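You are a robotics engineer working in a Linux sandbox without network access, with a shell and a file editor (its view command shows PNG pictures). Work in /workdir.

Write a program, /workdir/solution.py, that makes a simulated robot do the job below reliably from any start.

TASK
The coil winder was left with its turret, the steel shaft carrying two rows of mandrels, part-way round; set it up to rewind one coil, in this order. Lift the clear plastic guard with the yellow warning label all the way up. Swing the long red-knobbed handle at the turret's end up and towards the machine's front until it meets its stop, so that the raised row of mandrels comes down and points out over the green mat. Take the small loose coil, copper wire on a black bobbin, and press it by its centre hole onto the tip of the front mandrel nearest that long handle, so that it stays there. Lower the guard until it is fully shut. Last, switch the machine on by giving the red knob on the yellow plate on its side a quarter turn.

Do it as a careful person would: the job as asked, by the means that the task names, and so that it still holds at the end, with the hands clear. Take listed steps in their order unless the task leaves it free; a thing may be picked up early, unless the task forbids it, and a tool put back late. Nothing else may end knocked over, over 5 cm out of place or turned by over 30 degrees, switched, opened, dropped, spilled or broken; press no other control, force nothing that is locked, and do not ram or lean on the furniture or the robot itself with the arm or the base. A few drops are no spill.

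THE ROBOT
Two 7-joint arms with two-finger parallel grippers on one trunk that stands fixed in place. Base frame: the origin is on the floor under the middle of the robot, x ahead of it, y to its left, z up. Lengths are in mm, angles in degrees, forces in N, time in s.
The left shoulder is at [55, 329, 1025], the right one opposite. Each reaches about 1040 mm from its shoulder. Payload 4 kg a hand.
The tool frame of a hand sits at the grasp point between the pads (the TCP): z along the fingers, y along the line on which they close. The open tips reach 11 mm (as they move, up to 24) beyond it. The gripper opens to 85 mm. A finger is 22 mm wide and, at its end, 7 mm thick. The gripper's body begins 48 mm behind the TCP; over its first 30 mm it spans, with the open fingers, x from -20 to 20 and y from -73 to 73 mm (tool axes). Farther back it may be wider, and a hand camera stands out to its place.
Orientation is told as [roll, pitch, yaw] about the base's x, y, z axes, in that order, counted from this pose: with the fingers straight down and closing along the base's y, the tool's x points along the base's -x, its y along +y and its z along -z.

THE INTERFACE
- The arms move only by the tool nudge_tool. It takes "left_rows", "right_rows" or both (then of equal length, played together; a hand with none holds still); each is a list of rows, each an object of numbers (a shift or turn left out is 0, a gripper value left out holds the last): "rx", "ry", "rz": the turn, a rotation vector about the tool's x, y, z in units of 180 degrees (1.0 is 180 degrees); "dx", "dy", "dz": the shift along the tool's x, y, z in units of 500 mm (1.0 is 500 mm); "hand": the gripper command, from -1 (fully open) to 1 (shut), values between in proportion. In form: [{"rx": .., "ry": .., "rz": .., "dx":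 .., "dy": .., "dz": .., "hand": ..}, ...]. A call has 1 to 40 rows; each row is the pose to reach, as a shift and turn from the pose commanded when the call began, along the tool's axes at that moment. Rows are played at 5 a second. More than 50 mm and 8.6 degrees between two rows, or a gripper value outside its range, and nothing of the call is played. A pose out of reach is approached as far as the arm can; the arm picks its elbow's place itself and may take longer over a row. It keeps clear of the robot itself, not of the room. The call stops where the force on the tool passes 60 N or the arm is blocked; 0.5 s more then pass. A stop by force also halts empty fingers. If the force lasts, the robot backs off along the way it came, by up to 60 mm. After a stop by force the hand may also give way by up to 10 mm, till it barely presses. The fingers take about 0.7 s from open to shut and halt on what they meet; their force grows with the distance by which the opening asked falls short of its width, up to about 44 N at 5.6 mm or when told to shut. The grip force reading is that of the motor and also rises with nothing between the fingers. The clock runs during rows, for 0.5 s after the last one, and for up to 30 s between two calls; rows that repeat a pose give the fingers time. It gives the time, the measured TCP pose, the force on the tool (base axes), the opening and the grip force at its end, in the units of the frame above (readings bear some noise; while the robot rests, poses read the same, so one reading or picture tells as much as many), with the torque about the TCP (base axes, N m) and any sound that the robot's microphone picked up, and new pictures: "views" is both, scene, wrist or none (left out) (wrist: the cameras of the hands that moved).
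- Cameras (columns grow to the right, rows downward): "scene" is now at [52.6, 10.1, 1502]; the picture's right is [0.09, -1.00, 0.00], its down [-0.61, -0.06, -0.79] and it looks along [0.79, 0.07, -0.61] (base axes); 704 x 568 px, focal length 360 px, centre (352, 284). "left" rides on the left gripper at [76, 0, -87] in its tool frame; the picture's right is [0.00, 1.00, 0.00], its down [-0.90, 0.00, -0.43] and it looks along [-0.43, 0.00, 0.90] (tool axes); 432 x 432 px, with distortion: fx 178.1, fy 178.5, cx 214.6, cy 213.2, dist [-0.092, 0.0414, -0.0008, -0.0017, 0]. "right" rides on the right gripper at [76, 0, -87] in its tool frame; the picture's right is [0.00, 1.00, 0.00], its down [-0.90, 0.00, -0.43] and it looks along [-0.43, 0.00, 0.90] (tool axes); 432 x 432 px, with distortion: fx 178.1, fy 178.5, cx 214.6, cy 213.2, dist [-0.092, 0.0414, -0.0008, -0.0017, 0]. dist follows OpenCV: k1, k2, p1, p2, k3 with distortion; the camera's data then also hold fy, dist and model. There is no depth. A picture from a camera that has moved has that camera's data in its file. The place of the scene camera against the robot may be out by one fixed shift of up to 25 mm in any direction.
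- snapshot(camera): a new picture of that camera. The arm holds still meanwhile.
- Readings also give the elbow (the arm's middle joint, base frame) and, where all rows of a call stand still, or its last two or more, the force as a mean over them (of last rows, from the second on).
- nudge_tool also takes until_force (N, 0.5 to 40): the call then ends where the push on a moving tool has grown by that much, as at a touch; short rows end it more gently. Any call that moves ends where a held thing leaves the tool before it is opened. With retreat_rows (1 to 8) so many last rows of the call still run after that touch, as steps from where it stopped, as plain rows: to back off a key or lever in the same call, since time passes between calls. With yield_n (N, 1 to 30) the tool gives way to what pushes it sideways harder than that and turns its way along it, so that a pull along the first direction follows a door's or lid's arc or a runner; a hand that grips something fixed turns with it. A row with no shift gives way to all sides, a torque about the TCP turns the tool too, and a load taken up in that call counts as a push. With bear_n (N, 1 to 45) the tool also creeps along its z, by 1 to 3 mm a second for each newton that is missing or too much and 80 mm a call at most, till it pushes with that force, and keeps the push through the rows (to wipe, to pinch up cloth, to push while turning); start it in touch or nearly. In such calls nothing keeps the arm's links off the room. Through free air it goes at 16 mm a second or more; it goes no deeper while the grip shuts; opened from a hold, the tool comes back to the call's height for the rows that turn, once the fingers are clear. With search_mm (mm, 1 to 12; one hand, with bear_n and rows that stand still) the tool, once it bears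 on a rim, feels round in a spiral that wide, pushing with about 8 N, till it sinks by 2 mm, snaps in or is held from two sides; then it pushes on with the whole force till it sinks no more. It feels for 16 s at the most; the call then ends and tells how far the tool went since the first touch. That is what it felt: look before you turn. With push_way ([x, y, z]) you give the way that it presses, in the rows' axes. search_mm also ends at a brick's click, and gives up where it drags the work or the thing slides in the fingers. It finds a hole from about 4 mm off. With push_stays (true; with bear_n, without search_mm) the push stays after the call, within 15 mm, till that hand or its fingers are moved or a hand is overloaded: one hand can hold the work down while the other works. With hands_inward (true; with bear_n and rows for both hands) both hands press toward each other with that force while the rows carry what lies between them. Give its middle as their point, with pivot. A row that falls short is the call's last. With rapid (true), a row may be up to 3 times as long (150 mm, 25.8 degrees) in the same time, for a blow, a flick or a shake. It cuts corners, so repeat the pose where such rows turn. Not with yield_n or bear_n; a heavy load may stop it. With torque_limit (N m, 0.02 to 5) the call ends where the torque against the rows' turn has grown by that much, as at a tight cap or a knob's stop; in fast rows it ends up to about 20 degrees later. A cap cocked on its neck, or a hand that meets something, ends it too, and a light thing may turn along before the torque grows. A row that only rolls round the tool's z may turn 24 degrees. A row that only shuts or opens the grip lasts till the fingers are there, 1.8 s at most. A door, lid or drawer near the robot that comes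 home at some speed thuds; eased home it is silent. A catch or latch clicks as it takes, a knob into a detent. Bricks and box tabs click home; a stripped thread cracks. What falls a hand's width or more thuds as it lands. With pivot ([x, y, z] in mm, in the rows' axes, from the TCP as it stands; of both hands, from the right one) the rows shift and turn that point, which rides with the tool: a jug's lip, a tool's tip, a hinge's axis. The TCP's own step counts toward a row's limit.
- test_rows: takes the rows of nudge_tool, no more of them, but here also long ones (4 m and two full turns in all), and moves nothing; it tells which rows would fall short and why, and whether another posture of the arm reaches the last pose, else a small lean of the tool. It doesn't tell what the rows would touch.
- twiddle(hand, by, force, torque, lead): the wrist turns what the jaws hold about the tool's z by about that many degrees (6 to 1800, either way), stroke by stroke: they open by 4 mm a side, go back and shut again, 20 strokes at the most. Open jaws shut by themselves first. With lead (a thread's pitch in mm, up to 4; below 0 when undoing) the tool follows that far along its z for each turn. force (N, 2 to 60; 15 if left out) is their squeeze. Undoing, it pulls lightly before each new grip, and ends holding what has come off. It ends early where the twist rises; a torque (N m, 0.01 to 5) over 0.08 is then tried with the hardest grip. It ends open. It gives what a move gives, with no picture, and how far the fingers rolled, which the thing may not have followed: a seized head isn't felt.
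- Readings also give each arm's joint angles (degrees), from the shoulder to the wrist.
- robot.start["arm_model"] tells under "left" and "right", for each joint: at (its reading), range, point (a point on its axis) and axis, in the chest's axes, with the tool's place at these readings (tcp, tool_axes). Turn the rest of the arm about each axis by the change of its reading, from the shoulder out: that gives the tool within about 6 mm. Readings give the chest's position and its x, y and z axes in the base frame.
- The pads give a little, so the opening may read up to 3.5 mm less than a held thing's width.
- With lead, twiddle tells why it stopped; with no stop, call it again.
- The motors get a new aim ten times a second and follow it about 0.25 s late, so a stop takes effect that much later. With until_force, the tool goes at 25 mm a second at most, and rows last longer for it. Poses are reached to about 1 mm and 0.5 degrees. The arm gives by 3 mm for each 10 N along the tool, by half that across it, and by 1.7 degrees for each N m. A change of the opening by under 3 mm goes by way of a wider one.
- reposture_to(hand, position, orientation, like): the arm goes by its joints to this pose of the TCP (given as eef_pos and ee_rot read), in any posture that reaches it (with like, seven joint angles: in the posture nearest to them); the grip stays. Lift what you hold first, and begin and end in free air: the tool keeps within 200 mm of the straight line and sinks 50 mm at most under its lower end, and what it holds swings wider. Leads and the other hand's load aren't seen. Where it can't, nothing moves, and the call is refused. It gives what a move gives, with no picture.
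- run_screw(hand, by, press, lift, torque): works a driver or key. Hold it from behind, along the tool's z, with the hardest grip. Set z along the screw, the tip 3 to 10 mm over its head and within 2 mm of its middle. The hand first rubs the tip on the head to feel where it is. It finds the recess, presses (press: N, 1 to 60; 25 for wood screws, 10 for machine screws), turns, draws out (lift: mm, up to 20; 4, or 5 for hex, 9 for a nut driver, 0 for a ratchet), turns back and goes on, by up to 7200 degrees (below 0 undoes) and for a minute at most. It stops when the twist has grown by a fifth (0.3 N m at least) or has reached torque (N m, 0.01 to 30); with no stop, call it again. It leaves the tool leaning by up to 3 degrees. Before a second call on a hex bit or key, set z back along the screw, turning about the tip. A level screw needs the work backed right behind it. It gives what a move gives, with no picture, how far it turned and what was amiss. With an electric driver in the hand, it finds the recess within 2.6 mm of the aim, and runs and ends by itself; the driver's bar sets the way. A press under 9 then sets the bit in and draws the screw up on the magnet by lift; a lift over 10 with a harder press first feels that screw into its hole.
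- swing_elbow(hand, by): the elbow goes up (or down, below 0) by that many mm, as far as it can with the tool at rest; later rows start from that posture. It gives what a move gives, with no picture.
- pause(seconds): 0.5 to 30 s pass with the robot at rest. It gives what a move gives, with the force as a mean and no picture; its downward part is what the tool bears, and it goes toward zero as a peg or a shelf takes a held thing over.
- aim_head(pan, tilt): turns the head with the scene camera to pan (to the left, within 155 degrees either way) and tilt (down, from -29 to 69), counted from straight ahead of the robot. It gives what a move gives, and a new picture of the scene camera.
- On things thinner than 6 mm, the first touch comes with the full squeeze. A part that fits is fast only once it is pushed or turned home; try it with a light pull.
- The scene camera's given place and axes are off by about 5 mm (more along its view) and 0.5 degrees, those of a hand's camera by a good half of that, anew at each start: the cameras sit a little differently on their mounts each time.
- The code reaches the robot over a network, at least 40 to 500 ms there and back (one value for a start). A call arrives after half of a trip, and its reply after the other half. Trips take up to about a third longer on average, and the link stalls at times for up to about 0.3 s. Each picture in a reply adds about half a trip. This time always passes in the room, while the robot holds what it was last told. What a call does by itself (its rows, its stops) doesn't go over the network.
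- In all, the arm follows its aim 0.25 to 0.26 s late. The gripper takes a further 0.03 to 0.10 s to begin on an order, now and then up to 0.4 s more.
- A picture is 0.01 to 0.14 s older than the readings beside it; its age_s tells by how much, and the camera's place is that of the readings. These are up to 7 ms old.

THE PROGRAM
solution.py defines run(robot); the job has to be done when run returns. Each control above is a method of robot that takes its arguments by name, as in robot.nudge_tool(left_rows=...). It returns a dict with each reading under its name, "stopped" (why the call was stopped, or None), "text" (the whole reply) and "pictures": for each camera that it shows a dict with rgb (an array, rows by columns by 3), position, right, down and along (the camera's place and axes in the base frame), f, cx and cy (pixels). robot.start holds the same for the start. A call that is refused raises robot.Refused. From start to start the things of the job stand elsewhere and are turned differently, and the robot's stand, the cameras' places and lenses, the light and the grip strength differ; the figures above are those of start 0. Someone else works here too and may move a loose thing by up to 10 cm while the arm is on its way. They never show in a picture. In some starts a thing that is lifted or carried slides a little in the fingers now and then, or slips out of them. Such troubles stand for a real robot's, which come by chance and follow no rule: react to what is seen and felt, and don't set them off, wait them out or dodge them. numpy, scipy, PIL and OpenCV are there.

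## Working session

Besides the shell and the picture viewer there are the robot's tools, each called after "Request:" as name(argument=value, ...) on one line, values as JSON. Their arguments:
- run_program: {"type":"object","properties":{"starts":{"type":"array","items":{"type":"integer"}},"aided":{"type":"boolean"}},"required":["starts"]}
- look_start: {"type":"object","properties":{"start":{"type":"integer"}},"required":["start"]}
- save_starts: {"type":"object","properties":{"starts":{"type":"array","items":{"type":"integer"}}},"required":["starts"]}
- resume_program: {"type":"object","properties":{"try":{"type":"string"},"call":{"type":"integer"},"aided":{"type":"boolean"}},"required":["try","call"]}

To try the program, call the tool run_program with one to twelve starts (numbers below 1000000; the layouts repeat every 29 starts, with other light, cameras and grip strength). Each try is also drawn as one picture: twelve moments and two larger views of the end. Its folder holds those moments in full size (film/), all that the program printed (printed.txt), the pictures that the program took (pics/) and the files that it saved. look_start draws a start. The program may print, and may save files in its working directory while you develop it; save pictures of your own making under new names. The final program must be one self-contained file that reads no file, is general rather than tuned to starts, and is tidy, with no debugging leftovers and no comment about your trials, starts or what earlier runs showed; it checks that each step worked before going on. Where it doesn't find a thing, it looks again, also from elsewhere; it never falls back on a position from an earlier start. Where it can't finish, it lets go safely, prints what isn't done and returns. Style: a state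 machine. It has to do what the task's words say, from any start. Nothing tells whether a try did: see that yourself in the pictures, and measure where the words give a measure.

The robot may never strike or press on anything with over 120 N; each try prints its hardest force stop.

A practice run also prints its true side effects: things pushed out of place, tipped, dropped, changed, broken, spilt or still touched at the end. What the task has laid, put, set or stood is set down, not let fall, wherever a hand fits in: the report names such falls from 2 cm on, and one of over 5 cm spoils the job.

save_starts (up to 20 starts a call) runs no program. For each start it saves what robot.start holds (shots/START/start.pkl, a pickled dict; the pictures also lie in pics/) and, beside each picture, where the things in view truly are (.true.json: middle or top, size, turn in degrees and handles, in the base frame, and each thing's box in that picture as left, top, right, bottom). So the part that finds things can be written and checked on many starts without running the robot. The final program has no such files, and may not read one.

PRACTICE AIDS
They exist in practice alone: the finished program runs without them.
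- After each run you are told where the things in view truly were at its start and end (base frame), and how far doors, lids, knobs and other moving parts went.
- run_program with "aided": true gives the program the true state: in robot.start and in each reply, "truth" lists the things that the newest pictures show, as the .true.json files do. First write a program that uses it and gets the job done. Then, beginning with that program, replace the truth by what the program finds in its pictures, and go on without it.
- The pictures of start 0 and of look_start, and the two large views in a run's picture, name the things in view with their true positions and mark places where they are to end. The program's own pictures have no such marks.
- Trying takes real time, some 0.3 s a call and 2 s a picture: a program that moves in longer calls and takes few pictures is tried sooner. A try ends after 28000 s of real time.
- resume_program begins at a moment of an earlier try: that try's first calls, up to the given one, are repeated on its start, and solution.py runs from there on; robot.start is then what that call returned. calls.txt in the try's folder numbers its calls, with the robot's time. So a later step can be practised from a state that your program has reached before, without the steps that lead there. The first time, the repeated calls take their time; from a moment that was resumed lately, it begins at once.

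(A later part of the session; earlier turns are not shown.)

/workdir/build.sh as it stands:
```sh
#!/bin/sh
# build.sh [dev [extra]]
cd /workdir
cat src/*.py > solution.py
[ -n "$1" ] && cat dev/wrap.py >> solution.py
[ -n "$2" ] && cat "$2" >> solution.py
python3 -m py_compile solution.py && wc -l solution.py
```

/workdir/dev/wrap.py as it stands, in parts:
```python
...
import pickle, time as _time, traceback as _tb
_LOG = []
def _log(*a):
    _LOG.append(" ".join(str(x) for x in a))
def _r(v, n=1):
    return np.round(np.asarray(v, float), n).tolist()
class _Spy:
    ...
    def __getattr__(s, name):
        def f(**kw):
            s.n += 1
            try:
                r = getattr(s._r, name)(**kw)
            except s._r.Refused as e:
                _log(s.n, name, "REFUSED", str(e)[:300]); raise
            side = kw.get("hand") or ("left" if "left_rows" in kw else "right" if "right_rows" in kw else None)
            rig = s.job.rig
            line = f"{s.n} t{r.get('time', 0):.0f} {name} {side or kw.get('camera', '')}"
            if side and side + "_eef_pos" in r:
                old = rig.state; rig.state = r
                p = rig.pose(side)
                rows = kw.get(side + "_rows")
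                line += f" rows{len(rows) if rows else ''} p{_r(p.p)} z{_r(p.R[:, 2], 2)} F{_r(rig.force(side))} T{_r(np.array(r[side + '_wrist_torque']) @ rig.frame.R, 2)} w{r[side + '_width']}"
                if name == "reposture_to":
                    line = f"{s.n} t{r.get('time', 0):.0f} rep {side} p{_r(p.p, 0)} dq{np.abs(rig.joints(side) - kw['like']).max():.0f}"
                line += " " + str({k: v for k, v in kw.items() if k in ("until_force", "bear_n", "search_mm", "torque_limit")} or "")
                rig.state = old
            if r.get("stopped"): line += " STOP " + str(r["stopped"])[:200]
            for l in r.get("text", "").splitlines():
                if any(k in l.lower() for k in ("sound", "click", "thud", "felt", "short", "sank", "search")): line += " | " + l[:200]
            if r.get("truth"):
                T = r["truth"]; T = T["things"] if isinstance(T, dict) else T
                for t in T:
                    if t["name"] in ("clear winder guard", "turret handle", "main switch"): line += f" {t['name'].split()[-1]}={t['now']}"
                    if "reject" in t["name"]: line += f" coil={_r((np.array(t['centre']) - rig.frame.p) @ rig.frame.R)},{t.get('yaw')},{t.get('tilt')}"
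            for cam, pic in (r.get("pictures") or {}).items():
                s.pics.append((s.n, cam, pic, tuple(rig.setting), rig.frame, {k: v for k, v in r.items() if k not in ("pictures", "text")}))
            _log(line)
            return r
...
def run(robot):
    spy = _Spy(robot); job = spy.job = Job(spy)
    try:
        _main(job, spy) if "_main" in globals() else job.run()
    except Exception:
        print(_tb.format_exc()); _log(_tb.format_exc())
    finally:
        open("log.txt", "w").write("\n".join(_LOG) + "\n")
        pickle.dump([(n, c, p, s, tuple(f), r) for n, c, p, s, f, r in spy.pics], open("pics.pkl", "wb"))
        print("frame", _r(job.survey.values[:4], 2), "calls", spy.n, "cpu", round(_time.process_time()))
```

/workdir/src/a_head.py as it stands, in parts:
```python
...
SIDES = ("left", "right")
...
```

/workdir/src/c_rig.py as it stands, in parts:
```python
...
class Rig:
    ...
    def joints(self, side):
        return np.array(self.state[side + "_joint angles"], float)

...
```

Request:
run_program(starts=[0], aided=true)

```text
start 0: the program ran to its end; ended at 408 s after 160 calls; force stops 0; side effects: none; picture: runs/012_start0/film.png
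truly, at the start (base frame, mm): clear winder guard middle [920.0, -141.0, 1077.0], turned to -0.0 degrees (shut 0.0, open 100.0); turret handle middle [908.0, 32.0, 972.0], turned to 80.0 degrees (shut 0.0, open 180.0); loosely wound reject coil middle [624.0, 438.0, 719.0], turned 118.0 degrees; sixth side A mandrel top [674.0, 85.0, 1083.0], turned -180.0 degrees; main switch middle [562.0, -275.0, 945.0], turned to 0.0 degrees (shut 0.0, open 90.0); sixth winding flyer middle [674.0, -144.0, 1007.0], turned to 0.0 degrees (shut 0.0, open 360.0)
truly, at the end (base frame, mm): clear winder guard middle [920.0, -141.0, 1077.0], turned to -0.0 degrees (shut 0.0, open 100.0); turret handle middle [908.0, 33.0, 973.0], turned to -0.0 degrees (shut 0.0, open 180.0); loosely wound reject coil middle [674.0, 151.0, 937.0], turned -90.0 degrees; sixth side A mandrel top [674.0, 152.0, 941.0], turned -180.0 degrees; main switch middle [562.0, -275.0, 945.0], turned to 90.0 degrees (shut 0.0, open 90.0); open tin of degreasing paste middle [-400.0, -720.0, 876.0], turned -180.0 degrees
truly, parts that move: clear winder guard turns from 0 (shut) to 100 (open) degrees: -0 at the start, -0 to 100 on the way, -0 at the end; turret handle turns from 0 (shut) to 180 (open) degrees: 80 at the start, -0 to 80 on the way, -0 at the end; main switch turns from 0 (shut) to 90 (open) degrees: 0 at the start, 0 to 90 on the way, 90 at the end; sixth winding flyer turns from 0 (shut) to 360 (open) degrees: 0 at the start, 0 to 0 on the way, 0 at the end; fifth winding flyer turns from 0 (shut) to 360 (open) degrees: 0 at the start, 0 to 0 on the way, 0 at the end; fourth winding flyer turns from 0 (shut) to 360 (open) degrees: 0 at the start, 0 to 0 on the way, 0 at the end; third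 winding flyer turns from 0 (shut) to 360 (open) degrees: 0 at the start, 0 to 0 on the way, 0 at the end; second winding flyer turns from 0 (shut) to 360 (open) degrees: 0 at the start, 0 to 0 on the way, 0 at the end
Trouble with shutting the guard: the arm finds no way there
Done: the turret is at its stop, the coil on its mandrel, the guard shut and the machine on.
frame [901.03, 33.76, 0.03, 80.21] calls 160 cpu 17
```

```bash
cd /workdir && cut -c1-230 runs/012_start0/log.txt
```

```text
1 t0 snapshot scene guard=-0.0 handle=80.0 coil=[624.0, 438.0, 719.0],118.0,0 switch=0.0
  >> learn (0.3s) [901.79, 40.04, -0.01, 80.33] doubt [14.46, 15.99, 0.52, 1.45] seen [('s', 'ball', 32), ('s', 'plate', 23), ('s', 'label', 30), ('s', 'mat', 44)]
2 t0 snapshot left guard=-0.0 handle=80.0 coil=[-277.9, 397.9, 719.0],118.0,0 switch=0.0
3 t0 snapshot right guard=-0.0 handle=80.0 coil=[-277.9, 397.9, 719.0],118.0,0 switch=0.0
  >> learn (1.2s) [901.37, 34.54, -0.18, 80.3] doubt [2.52, 2.96, 0.24, 0.62] seen [('l', 'mat', 40), ('r', 'ball', 32), ('r', 'plate', 23), ('r', 'mat', 17)]
  >> find_machine (1.7s) ======== -> SIZE_UP
  >> choose (0.1s) Move #3  merit 41.1 q[-145.0, 16.0, -99.0, 79.0, 16.0, 103.0, 159.0]
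4 t6 rep right p[-562.0, -432.0, 1198.0] dq1  guard=-0.0 handle=80.0 coil=[-278.6, 402.6, 719.0],118.0,0 switch=0.0
5 t9 rep right p[-585.0, -460.0, 1224.0] dq2  guard=-0.0 handle=80.0 coil=[-278.6, 402.6, 719.0],118.0,0 switch=0.0
6 t12 rep right p[-590.0, -496.0, 1210.0] dq2  guard=-0.0 handle=80.0 coil=[-278.6, 402.6, 719.0],118.0,0 switch=0.0
7 t15 rep right p[-607.0, -553.0, 1183.0] dq19  guard=-0.0 handle=80.0 coil=[-278.6, 402.6, 719.0],118.0,0 switch=0.0
8 t18 rep right p[-654.0, -611.0, 1172.0] dq0  guard=-0.0 handle=80.0 coil=[-278.6, 402.6, 719.0],118.0,0 switch=0.0
9 t21 rep right p[-732.0, -648.0, 1195.0] dq3  guard=-0.0 handle=80.0 coil=[-278.6, 402.6, 719.0],118.0,0 switch=0.0
  >> choose (0.1s) Move #2  merit 53.0 q[41.0, 26.0, -45.0, 120.0, -89.0, -72.0, -6.0]
10 t24 rep left p[-462.0, 72.0, 1109.0] dq1  guard=-0.0 handle=80.0 coil=[-278.6, 402.6, 719.0],118.0,0 switch=0.0
11 t27 rep left p[-530.0, -109.0, 1141.0] dq1  guard=-0.0 handle=80.0 coil=[-278.6, 402.6, 719.0],118.0,0 switch=0.0
12 t29 rep left p[-641.0, -154.0, 1182.0] dq1  guard=-0.0 handle=80.0 coil=[-278.6, 402.6, 719.0],118.0,0 switch=0.0
13 t32 rep left p[-530.0, -123.0, 1163.0] dq3  guard=-0.0 handle=80.0 coil=[-278.6, 402.6, 719.0],118.0,0 switch=0.0
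14 t35 rep left p[-488.0, -65.0, 1021.0] dq2  guard=-0.0 handle=80.0 coil=[-278.6, 402.6, 719.0],118.0,0 switch=0.0
15 t0 snapshot left guard=-0.0 handle=80.0 coil=[-278.6, 402.6, 719.0],118.0,0 switch=0.0
  >> learn (0.9s) [900.84, 33.57, -0.04, 80.07] doubt [0.71, 1.38, 0.19, 0.48] seen [('l', 'ball', 32), ('l', 'plate', 7), ('l', 'mat', 42)]
  >> size_up (1.1s) ======== -> RAISE_GUARD
  >> choose (0.1s) Move #4  merit 42.5 q[52.0, 12.0, 118.0, 83.0, -11.0, 103.0, -161.0]
16 t40 rep left p[-323.0, -43.0, 1276.0] dq3  guard=-0.0 handle=80.0 coil=[-277.1, 404.2, 719.0],118.0,0 switch=0.0
17 t43 rep left p[-275.0, 231.0, 1498.0] dq5  guard=-0.0 handle=80.0 coil=[-277.1, 404.2, 719.0],118.0,0 switch=0.0
18 t47 rep left p[-350.0, 635.0, 1402.0] dq1  guard=-0.0 handle=80.0 coil=[-277.1, 404.2, 719.0],118.0,0 switch=0.0
19 t49 rep left p[-450.0, 583.0, 1240.0] dq1  guard=-0.0 handle=80.0 coil=[-277.1, 404.2, 719.0],118.0,0 switch=0.0
20 t52 rep left p[-634.0, 506.0, 1195.0] dq5  guard=-0.0 handle=80.0 coil=[-277.1, 404.2, 719.0],118.0,0 switch=0.0
21 t0 snapshot scene guard=-0.0 handle=80.0 coil=[-277.1, 404.2, 719.0],118.0,0 switch=0.0
  >> choose (0.2s) Stroke #0  merit 7.1 q[-8.0, 17.0, -57.0, 91.0, 64.0, 53.0, 108.0]
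22 t55 nudge_tool right rows2 p[-732.8, -644.6, 1195.3] z[0.0, 0.0, -1.0] F[-0.0, 0.5, 0.2] T[0.02, -0.02, 0.03] w27.9  guard=-0.0 handle=80.0 coil=[-277.1, 404.2, 719.0],118.0,0 switch=0.0
23 t58 rep right p[-539.0, -646.0, 1166.0] dq1  guard=-0.0 handle=80.0 coil=[-277.1, 404.2, 719.0],118.0,0 switch=0.0
24 t61 rep right p[-339.0, -480.0, 1166.0] dq1  guard=-0.0 handle=80.0 coil=[-277.1, 404.2, 719.0],118.0,0 switch=0.0
25 t64 rep right p[-285.0, -149.0, 1184.0] dq2  guard=-0.0 handle=80.0 coil=[-277.1, 404.2, 719.0],118.0,0 switch=0.0
26 t0 snapshot right guard=-0.0 handle=80.0 coil=[-277.1, 404.2, 719.0],118.0,0 switch=0.0
  >> learn (0.6s) [900.92, 33.99, 0.02, 80.05] doubt [0.69, 0.92, 0.1, 0.47] seen [('r', 'label', 27)]
27 t70 nudge_tool right rows18 p[-141.9, -174.1, 1128.7] z[0.79, 0.0, -0.61] F[-0.1, -0.6, -0.5] T[0.0, 0.0, 0.03] w27.9  guard=-0.0 handle=80.0 coil=[-276.8, 404.1, 719.0],118.0,0 switch=0.0
28 t71 nudge_tool right rows2 p[-142.0, -174.0, 1128.9] z[0.79, 0.0, -0.61] F[-1.6, 1.0, 1.4] T[-0.12, 0.03, -0.06] w10.0  guard=-0.0 handle=80.0 coil=[-276.8, 404.1, 719.0],118.0,0 switch=0.0
29 t79 nudge_tool right rows36 p[-142.2, -317.6, 1239.2] z[0.78, 0.61, 0.15] F[12.1, 14.4, 2.0] T[0.01, -0.27, 0.09] w10.0  guard=97.1 handle=80.0 coil=[-276.8, 404.1, 719.0],118.0,0 switch=0.0
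30 t82 nudge_tool right rows8 p[-142.2, -323.6, 1238.2] z[0.79, 0.6, 0.14] F[16.7, 20.0, 5.6] T[-0.23, -0.34, 0.23] w10.0  guard=100.0 handle=80.0 coil=[-276.8, 404.1, 719.0],118.0,0 switch=0.0
31 t84 nudge_tool right rows2 p[-142.2, -323.6, 1238.2] z[0.79, 0.6, 0.15] F[0.2, -0.3, -0.4] T[0.01, 0.04, 0.0] w27.6  guard=100.0 handle=80.0 coil=[-276.8, 404.1, 719.0],118.0,0 switch=0.0
32 t88 nudge_tool right rows16 p[-290.1, -397.9, 1252.6] z[0.8, 0.59, 0.12] F[-1.2, -0.1, 1.5] T[-0.02, 0.01, -0.01] w27.6  guard=100.0 handle=80.0 coil=[-276.8, 404.1, 719.0],118.0,0 switch=0.0
33 t0 snapshot right guard=100.0 handle=80.0 coil=[-276.8, 404.1, 719.0],118.0,0 switch=0.0
  >> choose (0.1s) Move #1  merit 36.7 q[-31.0, -14.0, 68.0, 82.0, 14.0, 103.0, 161.0]
34 t91 rep right p[-389.0, -332.0, 1191.0] dq1  guard=100.0 handle=80.0 coil=[-276.8, 404.1, 719.0],118.0,0 switch=0.0
35 t94 rep right p[-607.0, -601.0, 876.0] dq1  guard=100.0 handle=80.0 coil=[-276.8, 404.1, 719.0],118.0,0 switch=0.0
36 t96 rep right p[-732.0, -698.0, 890.0] dq2  guard=100.0 handle=80.0 coil=[-276.8, 404.1, 719.0],118.0,0 switch=0.0
37 t99 rep right p[-834.0, -737.0, 1013.0] dq1  guard=100.0 handle=80.0 coil=[-276.8, 404.1, 719.0],118.0,0 switch=0.0
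38 t102 rep right p[-913.0, -698.0, 1136.0] dq1  guard=100.0 handle=80.0 coil=[-276.8, 404.1, 719.0],118.0,0 switch=0.0
39 t104 rep right p[-986.0, -623.0, 1195.0] dq3  guard=100.0 handle=80.0 coil=[-276.8, 404.1, 719.0],118.0,0 switch=0.0
40 t0 snapshot scene guard=100.0 handle=80.0 coil=[-276.8, 404.1, 719.0],118.0,0 switch=0.0
  >> angle_of (0.0s) guard 99.2
  >> learn (0.7s) [901.0, 33.96, 0.04, 80.05] doubt [0.68, 0.77, 0.09, 0.47] seen [('r', 'label', 26)]
  >> raise_guard (2.1s) ======== -> SWING_TURRET
41 t0 snapshot scene guard=100.0 handle=80.0 coil=[-276.8, 404.2, 719.0],118.0,0 switch=0.0
  >> choose (0.1s) Stroke #0  merit 73.2 q[12.0, 47.0, -93.0, 115.0, -87.0, -90.0, -19.0]
42 t108 nudge_tool left rows2 p[-634.1, 507.2, 1195.1] z[-0.0, 0.0, -1.0] F[0.1, -0.4, -0.8] T[0.0, 0.02, 0.01] w58.5  guard=100.0 handle=80.0 coil=[-276.8, 404.2, 719.0],118.0,0 switch=0.0
43 t110 rep left p[-407.0, 441.0, 1160.0] dq1  guard=100.0 handle=80.0 coil=[-276.8, 404.2, 719.0],118.0,0 switch=0.0
44 t113 rep left p[-258.0, 252.0, 1179.0] dq2  guard=100.0 handle=80.0 coil=[-276.8, 404.2, 719.0],118.0,0 switch=0.0
45 t115 rep left p[-231.0, 48.0, 1235.0] dq1  guard=100.0 handle=80.0 coil=[-276.8, 404.2, 719.0],118.0,0 switch=0.0
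46 t118 rep left p[-284.0, -117.0, 1102.0] dq2  guard=100.0 handle=80.0 coil=[-276.8, 404.2, 719.0],118.0,0 switch=0.0
47 t121 rep left p[-418.0, -173.0, 1018.0] dq3  guard=100.0 handle=80.0 coil=[-276.8, 404.2, 719.0],118.0,0 switch=0.0
48 t124 rep left p[-540.0, -126.0, 1031.0] dq5  guard=100.0 handle=80.0 coil=[-276.8, 404.2, 719.0],118.0,0 switch=0.0
49 t125 rep left p[-493.0, -74.0, 1028.0] dq5  guard=100.0 handle=80.0 coil=[-276.8, 404.2, 719.0],118.0,0 switch=0.0
50 t0 snapshot left guard=100.0 handle=80.0 coil=[-276.8, 404.2, 719.0],118.0,0 switch=0.0
  >> learn (0.7s) [900.8, 34.01, 0.02, 80.04] doubt [0.6, 0.74, 0.09, 0.36] seen [('l', 'ball', 32), ('l', 'plate', 9)]
51 t129 nudge_tool left rows10 p[-443.9, -87.9, 979.5] z[0.69, -0.21, -0.69] F[0.3, -0.0, 0.0] T[0.04, 0.01, 0.01] w58.5  guard=100.0 handle=80.0 coil=[-276.6, 404.1, 719.0],118.0,0 switch=0.0
52 t131 nudge_tool left rows2 p[-444.8, -87.7, 978.7] z[0.69, -0.21, -0.7] F[-2.9, 2.6, -0.6] T[0.35, 0.56, -0.21] w34.8  guard=100.0 handle=79.9 coil=[-276.6, 404.1, 719.0],118.0,0 switch=0.0
53 t139 nudge_tool left rows32 p[-446.5, -8.3, 1065.3] z[0.69, -0.22, -0.69] F[3.5, -16.9, -17.8] T[-0.3, 0.27, 0.22] w34.8  | heard: click guard=100.0 handle=-0.0 coil=[-276.6, 404.1, 719.0],118.0,0 switch=0.0
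54 t141 nudge_tool left rows2 p[-446.6, -8.1, 1065.6] z[0.69, -0.22, -0.69] F[-0.0, -0.9, 0.4] T[-0.02, 0.01, 0.0] w58.1  guard=100.0 handle=0.0 coil=[-276.6, 404.1, 719.0],118.0,0 switch=0.0
55 t144 nudge_tool left rows8 p[-494.3, 13.2, 1111.5] z[0.7, -0.19, -0.69] F[-0.3, 0.6, -0.5] T[-0.01, -0.02, 0.03] w58.1  guard=100.0 handle=0.0 coil=[-276.6, 404.1, 719.0],118.0,0 switch=0.0
56 t0 snapshot left guard=100.0 handle=0.0 coil=[-276.6, 404.1, 719.0],118.0,0 switch=0.0
  >> choose (0.1s) Move #0  merit 38.6 q[-0.0, 12.0, 116.0, 82.0, -11.0, 103.0, -161.0]
57 t147 rep left p[-497.0, -135.0, 1158.0] dq3  guard=100.0 handle=0.0 coil=[-276.6, 404.1, 719.0],118.0,0 switch=0.0
58 t149 rep left p[-383.0, -117.0, 1129.0] dq3  guard=100.0 handle=0.0 coil=[-276.6, 404.1, 719.0],118.0,0 switch=0.0
59 t152 rep left p[-197.0, 105.0, 1104.0] dq1  guard=100.0 handle=0.0 coil=[-276.6, 404.1, 719.0],118.0,0 switch=0.0
60 t155 rep left p[-171.0, 436.0, 1133.0] dq1  guard=100.0 handle=0.0 coil=[-276.6, 404.1, 719.0],118.0,0 switch=0.0
61 t159 rep left p[-372.0, 748.0, 1200.0] dq1  guard=100.0 handle=0.0 coil=[-276.6, 404.1, 719.0],118.0,0 switch=0.0
62 t162 rep left p[-752.0, 868.0, 1256.0] dq1  guard=100.0 handle=0.0 coil=[-276.6, 404.1, 719.0],118.0,0 switch=0.0
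63 t166 rep left p[-829.0, 751.0, 1195.0] dq0  guard=100.0 handle=0.0 coil=[-276.6, 404.1, 719.0],118.0,0 switch=0.0
64 t168 rep left p[-872.0, 594.0, 1195.0] dq1  guard=100.0 handle=0.0 coil=[-276.6, 404.1, 719.0],118.0,0 switch=0.0
65 t0 snapshot scene guard=100.0 handle=0.0 coil=[-276.6, 404.1, 719.0],118.0,0 switch=0.0
  >> angle_of (0.0s) turret 1.1
  >> learn (0.9s) [901.18, 33.99, 0.07, 80.16] doubt [0.5, 0.7, 0.08, 0.26] seen [('l', 'ball', 32), ('l', 'plate', 24), ('l', 'label', 31), ('l', 'mat', 42)]
  >> swing_turret (2.1s) ======== -> FIND_COIL
66 t0 snapshot scene guard=100.0 handle=0.0 coil=[-276.7, 404.4, 719.0],118.0,0 switch=0.0
  >> coil_spots (0.2s) [[-282.0, 400.0, 710.0], [-102.0, 118.0, 800.0], [138.0, 116.0, 800.0], [14.0, 116.0, 800.0]]
  >> choose (0.0s) Move #0  merit 60.2 q[-44.0, 48.0, -38.0, 123.0, 143.0, 23.0, -117.0]
67 t174 rep left p[-917.0, 661.0, 1169.0] dq1  guard=100.0 handle=0.0 coil=[-276.7, 404.4, 719.0],118.0,0 switch=0.0
68 t176 rep left p[-777.0, 821.0, 1120.0] dq1  guard=100.0 handle=0.0 coil=[-276.7, 404.4, 719.0],118.0,0 switch=0.0
69 t180 rep left p[-481.0, 778.0, 898.0] dq1  guard=100.0 handle=0.0 coil=[-276.7, 404.4, 719.0],118.0,0 switch=0.0
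70 t182 rep left p[-325.0, 400.0, 786.0] dq6  guard=100.0 handle=0.0 coil=[-276.7, 404.4, 719.0],118.0,0 switch=0.0
71 t0 snapshot left guard=100.0 handle=0.0 coil=[-276.7, 404.4, 719.0],118.0,0 switch=0.0
  >> learn (0.8s) [901.19, 33.96, 0.07, 80.18] doubt [0.5, 0.7, 0.08, 0.25] seen []
  >> coil_spots (0.1s) [[-280.0, 400.0, 710.0], [-366.0, 278.0, 710.0], [-366.0, 520.0, 710.0], [-110.0, 254.0, 710.0]]
  >> fit (0.9s) [-276.0, 404.4, 719.5] x[-0.47, 0.88, 0.0] z[0.0, 0.0, 1.0] misfit 0.03
  >> fit (0.8s) [-367.7, 283.1, 722.8] x[-0.0, 0.0, -1.0] z[-0.37, 0.93, 0.0] misfit 0.07
  >> fit (0.8s) [-367.5, 514.6, 722.8] x[-0.0, -0.0, -1.0] z[-0.37, -0.93, 0.0] misfit 0.08
  >> find_coil (3.7s) ======== -> TAKE_COIL
  >> choose (0.1s) Delivery #0 Delivery(grasp=Grasp(side='left', axis=0, sign=1, tilt=45), roll=array([0., 0., 1.])) merit 19.2 q[-31.0, 59.0, -51.0, 129.0, 129.0, 70.0, -139.0]
72 t188 nudge_tool left rows2 p[-325.2, 400.2, 785.8] z[0.56, 0.0, -0.83] F[0.0, 0.7, -0.8] T[-0.01, 0.0, 0.03] w44.3  guard=100.0 handle=0.0 coil=[-276.7, 404.4, 719.0],118.0,0 switch=0.0
73 t190 rep left p[-317.0, 386.0, 784.0] dq1  guard=100.0 handle=0.0 coil=[-276.7, 404.4, 719.0],118.0,0 switch=0.0
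74 t193 rep left p[-325.0, 378.0, 797.0] dq1  guard=100.0 handle=0.0 coil=[-276.7, 404.4, 719.0],118.0,0 switch=0.0
75 t0 snapshot left guard=100.0 handle=0.0 coil=[-276.7, 404.4, 719.0],118.0,0 switch=0.0
  >> fit (0.0s) [-276.0, 404.4, 719.5] x[-0.47, 0.88, 0.0] z[0.0, 0.0, 1.0] misfit 0.04
  >> track (0.0s) [-276.0, 404.4, 719.5] x[-0.47, 0.88, 0.0] z[0.0, 0.0, 1.0]
76 t196 nudge_tool left rows9 p[-282.1, 402.3, 745.8] z[0.63, 0.33, -0.7] F[1.0, 0.5, 0.3] T[0.05, -0.0, 0.03] w44.3  guard=100.0 handle=0.0 coil=[-276.7, 404.4, 719.0],118.0,0 switch=0.0
77 t0 snapshot left guard=100.0 handle=0.0 coil=[-276.7, 404.4, 719.0],118.0,0 switch=0.0
  >> fit (0.1s) [-276.0, 404.2, 719.5] x[-0.46, 0.89, 0.0] z[0.0, 0.0, 1.0] misfit 0.05
  >> track (0.1s) [-276.0, 404.2, 719.5] x[-0.46, 0.89, 0.0] z[0.0, 0.0, 1.0]
78 t198 nudge_tool left rows2 p[-282.1, 400.9, 748.0] z[0.63, 0.32, -0.71] F[0.2, 0.5, 0.0] T[0.02, 0.01, 0.01] w44.3  guard=100.0 handle=0.0 coil=[-276.7, 404.4, 719.0],118.0,0 switch=0.0
79 t200 nudge_tool left rows6 p[-281.1, 400.6, 735.1] z[0.63, 0.33, -0.7] F[-0.1, 0.2, 0.3] T[-0.01, -0.02, -0.03] w44.3  guard=100.0 handle=0.0 coil=[-276.7, 404.4, 719.0],118.0,0 switch=0.0
80 t202 nudge_tool left rows2 p[-281.2, 400.5, 735.0] z[0.63, 0.33, -0.7] F[-0.0, -0.2, 0.1] T[0.0, 0.0, 0.0] w25.5  guard=100.0 handle=0.0 coil=[-276.7, 403.4, 720.0],117.0,0 switch=0.0
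81 t203 nudge_tool left rows2 p[-281.4, 401.6, 746.5] z[0.62, 0.33, -0.71] F[-0.5, 0.5, -0.6] T[0.04, -0.03, 0.0] w25.5  guard=100.0 handle=0.0 coil=[-276.7, 404.4, 731.0],118.0,0 switch=0.0
82 t205 nudge_tool left rows6 p[-327.2, 377.6, 798.2] z[0.63, 0.32, -0.7] F[-0.0, -0.8, -0.7] T[0.01, -0.02, 0.01] w25.5  guard=100.0 handle=0.0 coil=[-322.7, 380.4, 783.0],117.0,0 switch=0.0
83 t0 snapshot left guard=100.0 handle=0.0 coil=[-321.7, 380.4, 783.0],117.0,0 switch=0.0
  >> fit (0.0s) [-321.1, 380.3, 783.4] x[-0.43, 0.9, 0.0] z[-0.03, -0.01, 1.0] misfit 0.07
  >> see_grip (0.1s) [-5.8, 0.4, 15.2] x[0.02, -1.0, 0.02] z[0.69, 0.0, -0.73]
84 t207 nudge_tool left rows5 p[-325.2, 377.7, 849.4] z[0.63, 0.32, -0.7] F[0.1, -0.4, -0.9] T[0.02, -0.02, -0.01] w25.5  guard=100.0 handle=0.0 coil=[-320.7, 380.4, 834.0],117.0,0 switch=0.0
85 t212 nudge_tool left rows20 p[-261.8, 234.3, 937.3] z[0.71, -0.7, -0.0] F[-0.2, 0.0, 0.3] T[-0.0, -0.01, 0.02] w25.5  guard=100.0 handle=0.0 coil=[-255.9, 218.3, 937.0],-44.0,90 switch=0.0
86 t214 nudge_tool left rows5 p[-234.0, 181.8, 935.3] z[0.71, -0.71, -0.0] F[-0.0, -0.3, -0.4] T[0.01, -0.01, -0.03] w25.5  guard=100.0 handle=0.0 coil=[-228.0, 166.3, 935.0],-27.0,90 switch=0.0
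  >> take_coil (0.4s) ======== -> PRESS_COIL
87 t0 snapshot left guard=100.0 handle=0.0 coil=[-229.0, 166.3, 935.0],-25.0,90 switch=0.0
  >> fit (0.1s) [-228.7, 168.6, 935.2] x[-0.0, -0.0, -1.0] z[0.02, 1.0, -0.0] misfit 0.30
  >> see_grip (0.1s) [-5.6, -0.1, 13.1] x[0.0, -1.0, 0.0] z[0.72, -0.0, -0.7]
88 t217 nudge_tool left rows6 p[-230.8, 157.1, 938.9] z[0.71, -0.7, -0.0] F[-0.1, -0.3, 0.5] T[-0.0, -0.01, -0.02] w25.5  guard=100.0 handle=0.0 coil=[-225.0, 141.3, 939.0],-20.0,90 switch=0.0
89 t218 nudge_tool left rows3 p[-231.6, 157.5, 936.4] z[0.72, -0.69, -0.0] F[0.3, -0.5, 0.2] T[0.01, 0.02, 0.01] w25.5  guard=100.0 handle=0.0 coil=[-226.0, 142.3, 936.0],-16.0,90 switch=0.0
90 t221 nudge_tool left rows14 p[-230.0, 151.8, 937.2] z[0.72, -0.69, -0.0] F[-0.4, 0.3, -1.7] T[-0.0, -0.01, 0.01] w25.5 {'until_force': 4} STOP stopped in row 8 (left hand): the force on the tool changed by as much as was asked;
  >> depth (0.0s) -2.2
91 t227 nudge_tool left rows4 p[-233.6, 140.6, 937.4] z[0.74, -0.67, -0.01] F[2.0, 0.1, 0.3] T[-0.05, 0.01, -0.05] w25.5 {'bear_n': 22, 'search_mm': 7} STOP stopped in row 4 (left hand): it sank and bears again, or is held from tw
  >> depth (0.0s) 8.8
92 t230 nudge_tool left rows10 p[-232.9, 132.6, 936.8] z[0.74, -0.68, 0.0] F[-12.6, 29.3, -2.5] T[-0.23, 0.02, -0.15] w25.5 {'bear_n': 28} guard=100.0 handle=-0.0 coil=[-227.1, 117.3, 937.0],-73.0,91 switch=0.0
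  >> depth (0.0s) 16.9
  >> depth (0.0s) 16.9
93 t233 nudge_tool left rows10 p[-232.7, 132.6, 936.9] z[0.73, -0.69, -0.0] F[-12.7, 33.4, -3.1] T[-0.27, 0.03, 0.13] w25.5 {'bear_n': 34} guard=100.0 handle=-0.0 coil=[-227.1, 117.3, 937.0],-88.0,91 switch=0.0
  >> depth (0.0s) 16.9
  >> depth (0.0s) 16.9
  >> depth (0.0s) 16.9
94 t235 nudge_tool left rows2 p[-232.9, 132.8, 936.8] z[0.73, -0.69, 0.0] F[-0.1, -0.3, -0.1] T[0.02, 0.01, 0.01] w44.3  guard=100.0 handle=0.0 coil=[-227.1, 117.3, 937.0],-90.0,91 switch=0.0
95 t238 nudge_tool left rows11 p[-230.7, 150.6, 937.9] z[0.7, -0.71, -0.01] F[-0.2, -0.4, 0.4] T[-0.0, -0.01, 0.02] w44.3  guard=100.0 handle=-0.0 coil=[-227.1, 117.3, 937.0],-90.0,91 switch=0.0
96 t240 nudge_tool left rows5 p[-268.7, 188.0, 939.8] z[0.7, -0.71, -0.01] F[-0.2, -0.3, 0.6] T[-0.02, 0.01, 0.0] w44.3  guard=100.0 handle=-0.0 coil=[-227.1, 117.3, 937.0],-90.0,91 switch=0.0
  >> choose (0.1s) Move #3  merit 39.0 q[20.0, -16.0, 68.0, 82.0, 15.0, 103.0, 161.0]
97 t244 rep left p[-332.0, 144.0, 873.0] dq4  guard=100.0 handle=-0.0 coil=[-227.1, 117.3, 937.0],-90.0,91 switch=0.0
98 t247 rep left p[-308.0, 224.0, 944.0] dq15  guard=100.0 handle=-0.0 coil=[-227.1, 117.3, 937.0],-90.0,91 switch=0.0
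99 t251 rep left p[-306.0, 421.0, 955.0] dq1  guard=100.0 handle=-0.0 coil=[-227.1, 117.3, 937.0],-90.0,91 switch=0.0
100 t254 rep left p[-383.0, 564.0, 1052.0] dq0  guard=100.0 handle=-0.0 coil=[-227.1, 117.3, 937.0],-90.0,91 switch=0.0
101 t257 rep left p[-512.0, 625.0, 1145.0] dq6  guard=100.0 handle=-0.0 coil=[-227.1, 117.3, 937.0],-90.0,91 switch=0.0
102 t260 rep left p[-643.0, 619.0, 1186.0] dq1  guard=100.0 handle=-0.0 coil=[-227.1, 117.3, 937.0],-90.0,91 switch=0.0
103 t263 rep left p[-743.0, 578.0, 1195.0] dq2  guard=100.0 handle=-0.0 coil=[-227.1, 117.3, 937.0],-90.0,91 switch=0.0
104 t0 snapshot scene guard=100.0 handle=-0.0 coil=[-227.1, 117.3, 937.0],-90.0,91 switch=0.0
  >> press_coil (0.4s) ======== -> SHUT_GUARD
105 t0 snapshot scene guard=100.0 handle=-0.0 coil=[-227.1, 117.3, 937.0],-90.0,91 switch=0.0
  >> choose (0.1s) Stroke #0  merit 7.1 q[-78.0, 71.0, -107.0, 110.0, 42.0, 3.0, 106.0]
106 t267 rep right p[-870.0, -714.0, 1183.0] dq4  guard=100.0 handle=-0.0 coil=[-227.1, 117.3, 937.0],-90.0,91 switch=0.0
107 t270 rep right p[-727.0, -773.0, 1085.0] dq1  guard=100.0 handle=-0.0 coil=[-227.1, 117.3, 937.0],-90.0,91 switch=0.0
108 t272 rep right p[-573.0, -745.0, 976.0] dq1  guard=100.0 handle=-0.0 coil=[-227.1, 117.3, 937.0],-90.0,91 switch=0.0
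109 t275 rep right p[-428.0, -652.0, 1000.0] dq0  guard=100.0 handle=-0.0 coil=[-227.1, 117.3, 937.0],-90.0,91 switch=0.0
110 t278 rep right p[-390.0, -573.0, 1219.0] dq2  guard=100.0 handle=-0.0 coil=[-227.1, 117.3, 937.0],-90.0,91 switch=0.0
111 reposture_to REFUSED it found no way there; nothing moved
112 reposture_to REFUSED it found no way there; nothing moved
113 reposture_to REFUSED it found no way there; nothing moved
114 reposture_to REFUSED it found no way there; nothing moved
  !! shut_guard: the arm finds no way there
  >> choose (0.1s) Move #3  merit 39.7 q[26.0, -17.0, 70.0, 82.0, 17.0, 104.0, 157.0]
115 t282 rep right p[-589.0, -719.0, 956.0] dq0  guard=100.0 handle=-0.0 coil=[-227.1, 117.3, 937.0],-90.0,91 switch=0.0
116 t286 rep right p[-785.0, -780.0, 1244.0] dq4  guard=100.0 handle=-0.0 coil=[-227.1, 117.3, 937.0],-90.0,91 switch=0.0
117 t288 rep right p[-843.0, -704.0, 1257.0] dq0  guard=100.0 handle=-0.0 coil=[-227.1, 117.3, 937.0],-90.0,91 switch=0.0
118 t291 rep right p[-830.0, -653.0, 1209.0] dq0  guard=100.0 handle=-0.0 coil=[-227.1, 117.3, 937.0],-90.0,91 switch=0.0
119 t293 rep right p[-734.0, -643.0, 1195.0] dq2  guard=100.0 handle=-0.0 coil=[-227.1, 117.3, 937.0],-90.0,91 switch=0.0
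120 t0 snapshot scene guard=100.0 handle=-0.0 coil=[-227.1, 117.3, 937.0],-90.0,91 switch=0.0
  >> choose (0.1s) Stroke #0  merit 7.1 q[-79.0, 70.0, -106.0, 110.0, -5.0, 2.0, 152.0]
121 t297 rep right p[-604.0, -577.0, 1169.0] dq1  guard=100.0 handle=-0.0 coil=[-227.1, 117.3, 937.0],-90.0,91 switch=0.0
122 t300 rep right p[-511.0, -492.0, 1058.0] dq3  guard=100.0 handle=-0.0 coil=[-227.1, 117.3, 937.0],-90.0,91 switch=0.0
123 t303 rep right p[-480.0, -372.0, 981.0] dq1  guard=100.0 handle=-0.0 coil=[-227.1, 117.3, 937.0],-90.0,91 switch=0.0
124 t306 rep right p[-482.0, -254.0, 1041.0] dq3  guard=100.0 handle=-0.0 coil=[-227.1, 117.3, 937.0],-90.0,91 switch=0.0
125 t309 rep right p[-538.0, -189.0, 1195.0] dq2  guard=100.0 handle=-0.0 coil=[-227.1, 117.3, 937.0],-90.0,91 switch=0.0
126 t314 rep right p[-436.0, -488.0, 1433.0] dq62  guard=100.0 handle=-0.0 coil=[-227.1, 117.3, 937.0],-90.0,91 switch=0.0
127 t318 rep right p[-285.0, -380.0, 1254.0] dq3  guard=100.0 handle=-0.0 coil=[-227.1, 117.3, 937.0],-90.0,91 switch=0.0
128 t0 snapshot right guard=100.0 handle=-0.0 coil=[-227.1, 117.3, 937.0],-90.0,91 switch=0.0
  >> learn (0.8s) [901.21, 33.84, 0.06, 80.19] doubt [0.49, 0.64, 0.08, 0.25] seen [('r', 'label', 25)]
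129 t324 nudge_tool right rows18 p[-143.1, -320.6, 1238.8] z[0.79, 0.61, 0.11] F[-0.3, -0.5, 0.7] T[-0.01, -0.01, 0.0] w27.6  guard=100.0 handle=-0.0 coil=[-227.1, 117.4, 937.0],-90.0,91 switch=0.0
130 t326 nudge_tool right rows2 p[-143.2, -320.4, 1239.1] z[0.79, 0.61, 0.1] F[-0.1, -0.2, 1.7] T[0.0, 0.01, 0.04] w9.7  guard=100.0 handle=-0.0 coil=[-227.1, 117.4, 937.0],-90.0,91 switch=0.0
131 t334 nudge_tool right rows36 p[-143.0, -173.4, 1127.9] z[0.79, -0.03, -0.61] F[1.7, 2.8, 4.8] T[0.22, -0.08, -0.22] w9.7  | heard: thud guard=-0.0 handle=-0.0 coil=[-227.1, 117.4, 937.0],-90.0,91 switch=0.0
132 t336 nudge_tool right rows2 p[-143.0, -173.4, 1127.8] z[0.79, -0.03, -0.61] F[-0.2, 0.0, 0.7] T[0.03, 0.01, -0.01] w27.5  guard=-0.0 handle=-0.0 coil=[-227.1, 117.4, 937.0],-90.0,91 switch=0.0
133 t340 nudge_tool right rows16 p[-285.9, -150.6, 1178.7] z[0.79, -0.01, -0.62] F[0.5, 0.1, 0.2] T[0.01, -0.01, 0.03] w27.5  guard=-0.0 handle=-0.0 coil=[-227.1, 117.4, 937.0],-90.0,91 switch=0.0
134 t0 snapshot right guard=-0.0 handle=-0.0 coil=[-227.1, 117.4, 937.0],-90.0,91 switch=0.0
  >> choose (0.1s) Move #2  merit 38.9 q[-55.0, -15.0, 68.0, 83.0, 15.0, 103.0, 161.0]
135 t344 rep right p[-646.0, -761.0, 1226.0] dq6  guard=-0.0 handle=-0.0 coil=[-227.1, 117.4, 937.0],-90.0,91 switch=0.0
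136 t347 rep right p[-1083.0, -533.0, 1195.0] dq4  guard=-0.0 handle=-0.0 coil=[-227.1, 117.4, 937.0],-90.0,91 switch=0.0
137 t0 snapshot scene guard=-0.0 handle=-0.0 coil=[-227.1, 117.4, 937.0],-90.0,91 switch=0.0
  >> angle_of (0.0s) guard -1.3
  >> learn (1.0s) [901.25, 33.73, 0.05, 80.2] doubt [0.49, 0.61, 0.07, 0.26] seen [('r', 'label', 27)]
  >> shut_guard (2.4s) ======== -> SWITCH_ON
138 t0 snapshot scene guard=-0.0 handle=-0.0 coil=[-227.2, 117.5, 937.0],-90.0,91 switch=0.0
  >> angle_of (0.0s) switch -2.5
  >> choose (0.3s) Stroke #8  merit 29.8 q[42.0, 75.0, -51.0, 98.0, 157.0, 102.0, -40.0]
139 t351 nudge_tool left rows2 p[-743.6, 577.3, 1195.2] z[0.0, -0.0, -1.0] F[0.2, 0.2, -0.6] T[0.0, 0.0, 0.0] w30.5  guard=-0.0 handle=-0.0 coil=[-227.2, 117.5, 937.0],-90.0,91 switch=0.0
140 t354 rep left p[-781.0, 658.0, 1167.0] dq1  guard=-0.0 handle=-0.0 coil=[-227.2, 117.5, 937.0],-90.0,91 switch=0.0
141 t357 rep left p[-481.0, 459.0, 1185.0] dq1  guard=-0.0 handle=-0.0 coil=[-227.2, 117.5, 937.0],-90.0,91 switch=0.0
142 t360 rep left p[-419.0, 90.0, 953.0] dq2  guard=-0.0 handle=-0.0 coil=[-227.2, 117.5, 937.0],-90.0,91 switch=0.0
143 t362 rep left p[-454.0, 17.0, 920.0] dq2  guard=-0.0 handle=-0.0 coil=[-227.2, 117.5, 937.0],-90.0,91 switch=0.0
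144 t365 rep left p[-422.0, -156.0, 906.0] dq3  guard=-0.0 handle=-0.0 coil=[-227.2, 117.5, 937.0],-90.0,91 switch=0.0
145 t367 rep left p[-418.0, -288.0, 946.0] dq3  guard=-0.0 handle=-0.0 coil=[-227.2, 117.5, 937.0],-90.0,91 switch=0.0
146 t0 snapshot left guard=-0.0 handle=-0.0 coil=[-227.2, 117.5, 937.0],-90.0,91 switch=0.0
  >> learn (1.0s) [900.93, 33.86, 0.03, 80.26] doubt [0.43, 0.53, 0.07, 0.24] seen [('l', 'plate', 31)]
147 t372 nudge_tool left rows9 p[-361.4, -302.4, 946.2] z[0.9, -0.43, -0.0] F[-0.3, 0.2, 0.6] T[-0.0, -0.01, 0.03] w30.5  guard=-0.0 handle=-0.0 coil=[-226.9, 117.3, 937.0],-90.0,91 switch=0.0
148 t374 nudge_tool left rows2 p[-361.7, -302.6, 945.1] z[0.9, -0.43, -0.01] F[1.2, 0.2, -0.7] T[0.11, 0.19, -0.03] w8.7  guard=-0.0 handle=-0.0 coil=[-226.9, 117.3, 937.0],-90.0,91 switch=0.0
149 t382 nudge_tool left rows35 p[-361.7, -309.2, 951.3] z[0.9, 0.02, -0.43] F[-2.1, 4.7, -2.8] T[-1.36, 0.14, -0.07] w10.2  | heard: click guard=-0.0 handle=-0.0 coil=[-226.9, 117.3, 937.0],-90.0,91 switch=90.0
150 t384 nudge_tool left rows2 p[-361.4, -310.0, 949.9] z[0.91, 0.04, -0.42] F[0.3, -0.8, 0.3] T[-0.04, -0.01, 0.02] w29.8  guard=-0.0 handle=-0.0 coil=[-226.9, 117.3, 937.0],-90.0,91 switch=90.0
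151 t387 nudge_tool left rows7 p[-418.9, -310.1, 965.2] z[0.91, 0.02, -0.42] F[-0.9, -0.3, -0.1] T[-0.01, -0.04, 0.0] w29.8  guard=-0.0 handle=-0.0 coil=[-226.9, 117.3, 937.0],-90.0,91 switch=90.0
152 t0 snapshot left guard=-0.0 handle=-0.0 coil=[-226.9, 117.3, 937.0],-90.0,91 switch=90.0
  >> choose (0.1s) Move #2  merit 39.8 q[-53.0, 11.0, 113.0, 82.0, -11.0, 103.0, -161.0]
153 t390 rep left p[-447.0, -194.0, 1298.0] dq2  guard=-0.0 handle=-0.0 coil=[-226.9, 117.3, 937.0],-90.0,91 switch=90.0
154 t393 rep left p[-297.0, 145.0, 1319.0] dq1  guard=-0.0 handle=-0.0 coil=[-226.9, 117.3, 937.0],-90.0,91 switch=90.0
155 t396 rep left p[-409.0, 501.0, 1323.0] dq1  guard=-0.0 handle=-0.0 coil=[-226.9, 117.3, 937.0],-90.0,91 switch=90.0
156 t400 rep left p[-703.0, 661.0, 1294.0] dq1  guard=-0.0 handle=-0.0 coil=[-226.9, 117.3, 937.0],-90.0,91 switch=90.0
157 t403 rep left p[-959.0, 603.0, 1239.0] dq0  guard=-0.0 handle=-0.0 coil=[-226.9, 117.3, 937.0],-90.0,91 switch=90.0
158 t406 rep left p[-1092.0, 467.0, 1195.0] dq3  guard=-0.0 handle=-0.0 coil=[-226.9, 117.3, 937.0],-90.0,91 switch=90.0
159 t0 snapshot scene guard=-0.0 handle=-0.0 coil=[-226.9, 117.3, 937.0],-90.0,91 switch=90.0
  >> angle_of (0.0s) switch 88.9
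  >> learn (1.0s) [901.03, 33.76, 0.03, 80.21] doubt [0.34, 0.49, 0.07, 0.24] seen [('l', 'plate', 27)]
  >> switch_on (2.8s) ======== -> LOOK_OVER
160 t0 snapshot scene guard=-0.0 handle=-0.0 coil=[-227.0, 117.4, 937.0],-90.0,91 switch=90.0
  >> angle_of (0.0s) guard -0.1
  >> angle_of (0.0s) turret 1.0
  >> angle_of (0.0s) switch 83.5
  >> look_over (0.1s) ======== -> DONE
```

View /workdir/runs/012_start0/film.png

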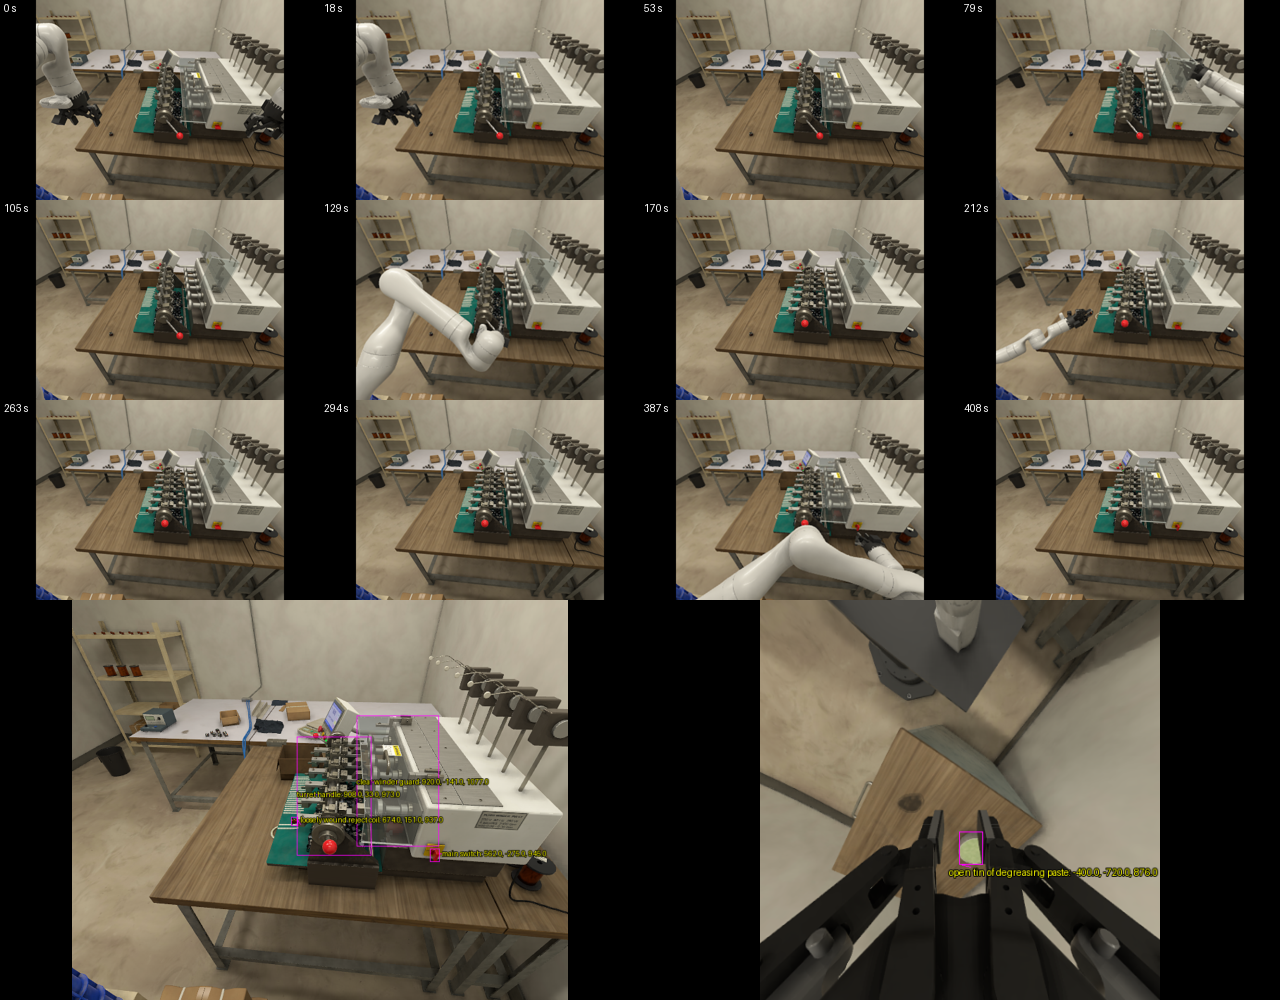

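```bash
cd /workdir && python3 - <<'EOF'
s=open('dev/wrap.py').read()
s=s.replace('''                _log(s.n, name, "REFUSED", str(e)[:300]); raise''','''                _log(s.n, name, "REFUSED", str(e)[:300], _r(kw.get("like", []), 0))
                if "like" in kw: _REP.append((kw["hand"], {k: s.job.rig.joints(k) for k in SIDES}, np.array(kw["like"]), None, 0))
                raise
            _TEXT.append(f"--- {s.n} {name} {str(kw)[:200]}\\n{r.get('text', '')}")''')
s=s.replace('''                    line = f"{s.n} t{r.get('time', 0):.0f} rep {side} p{_r(p.p, 0)} dq{np.abs(rig.joints(side) - kw['like']).max():.0f}"''',
'''                    dq = np.abs(rig.joints(side) - kw['like']).max()
                    line = f"{s.n} t{r.get('time', 0):.0f} rep {side} p{_r(p.p, 0)} dq{dq:.0f}" + (f" want{_r(kw['like'], 0)} got{_r(rig.joints(side), 0)}" if dq > 8 else "")
                    _REP.append((side, {k: np.array(old[k + "_joint angles"]) for k in SIDES}, np.array(kw["like"]), rig.joints(side), r["time"] - old["time"]))''')
s=s.replace('_LOG = []','_LOG, _TEXT, _REP = [], [], []')
s=s.replace('''        print("frame"''','''        open("texts.txt", "w").write("\\n".join(_TEXT) + "\\n"); pickle.dump(_REP, open("rep.pkl", "wb"))
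        print("frame"''')
s=s.replace('''            if r.get("truth"):''','''            if r.get("truth") and name != "reposture_to" and name != "snapshot":''')
open('dev/wrap.py','w').write(s)
EOF
./build.sh dev; cat > lg.sh <<'EOF'
#!/bin/sh
# lg.sh run : log without plain repostures and snapshots
grep -vE "^[0-9]+ t[0-9]+ (snapshot|rep .* dq[0-8] *$)|>> depth|>> track" /workdir/runs/$1*/log.txt | sed -E 's/nudge_tool //; s/stopped in row ([0-9]+) \((left|right) hand\):/row\1/' | cut -c1-${2:-200}
EOF
chmod +x lg.sh
```

```text
1442 solution.py
```

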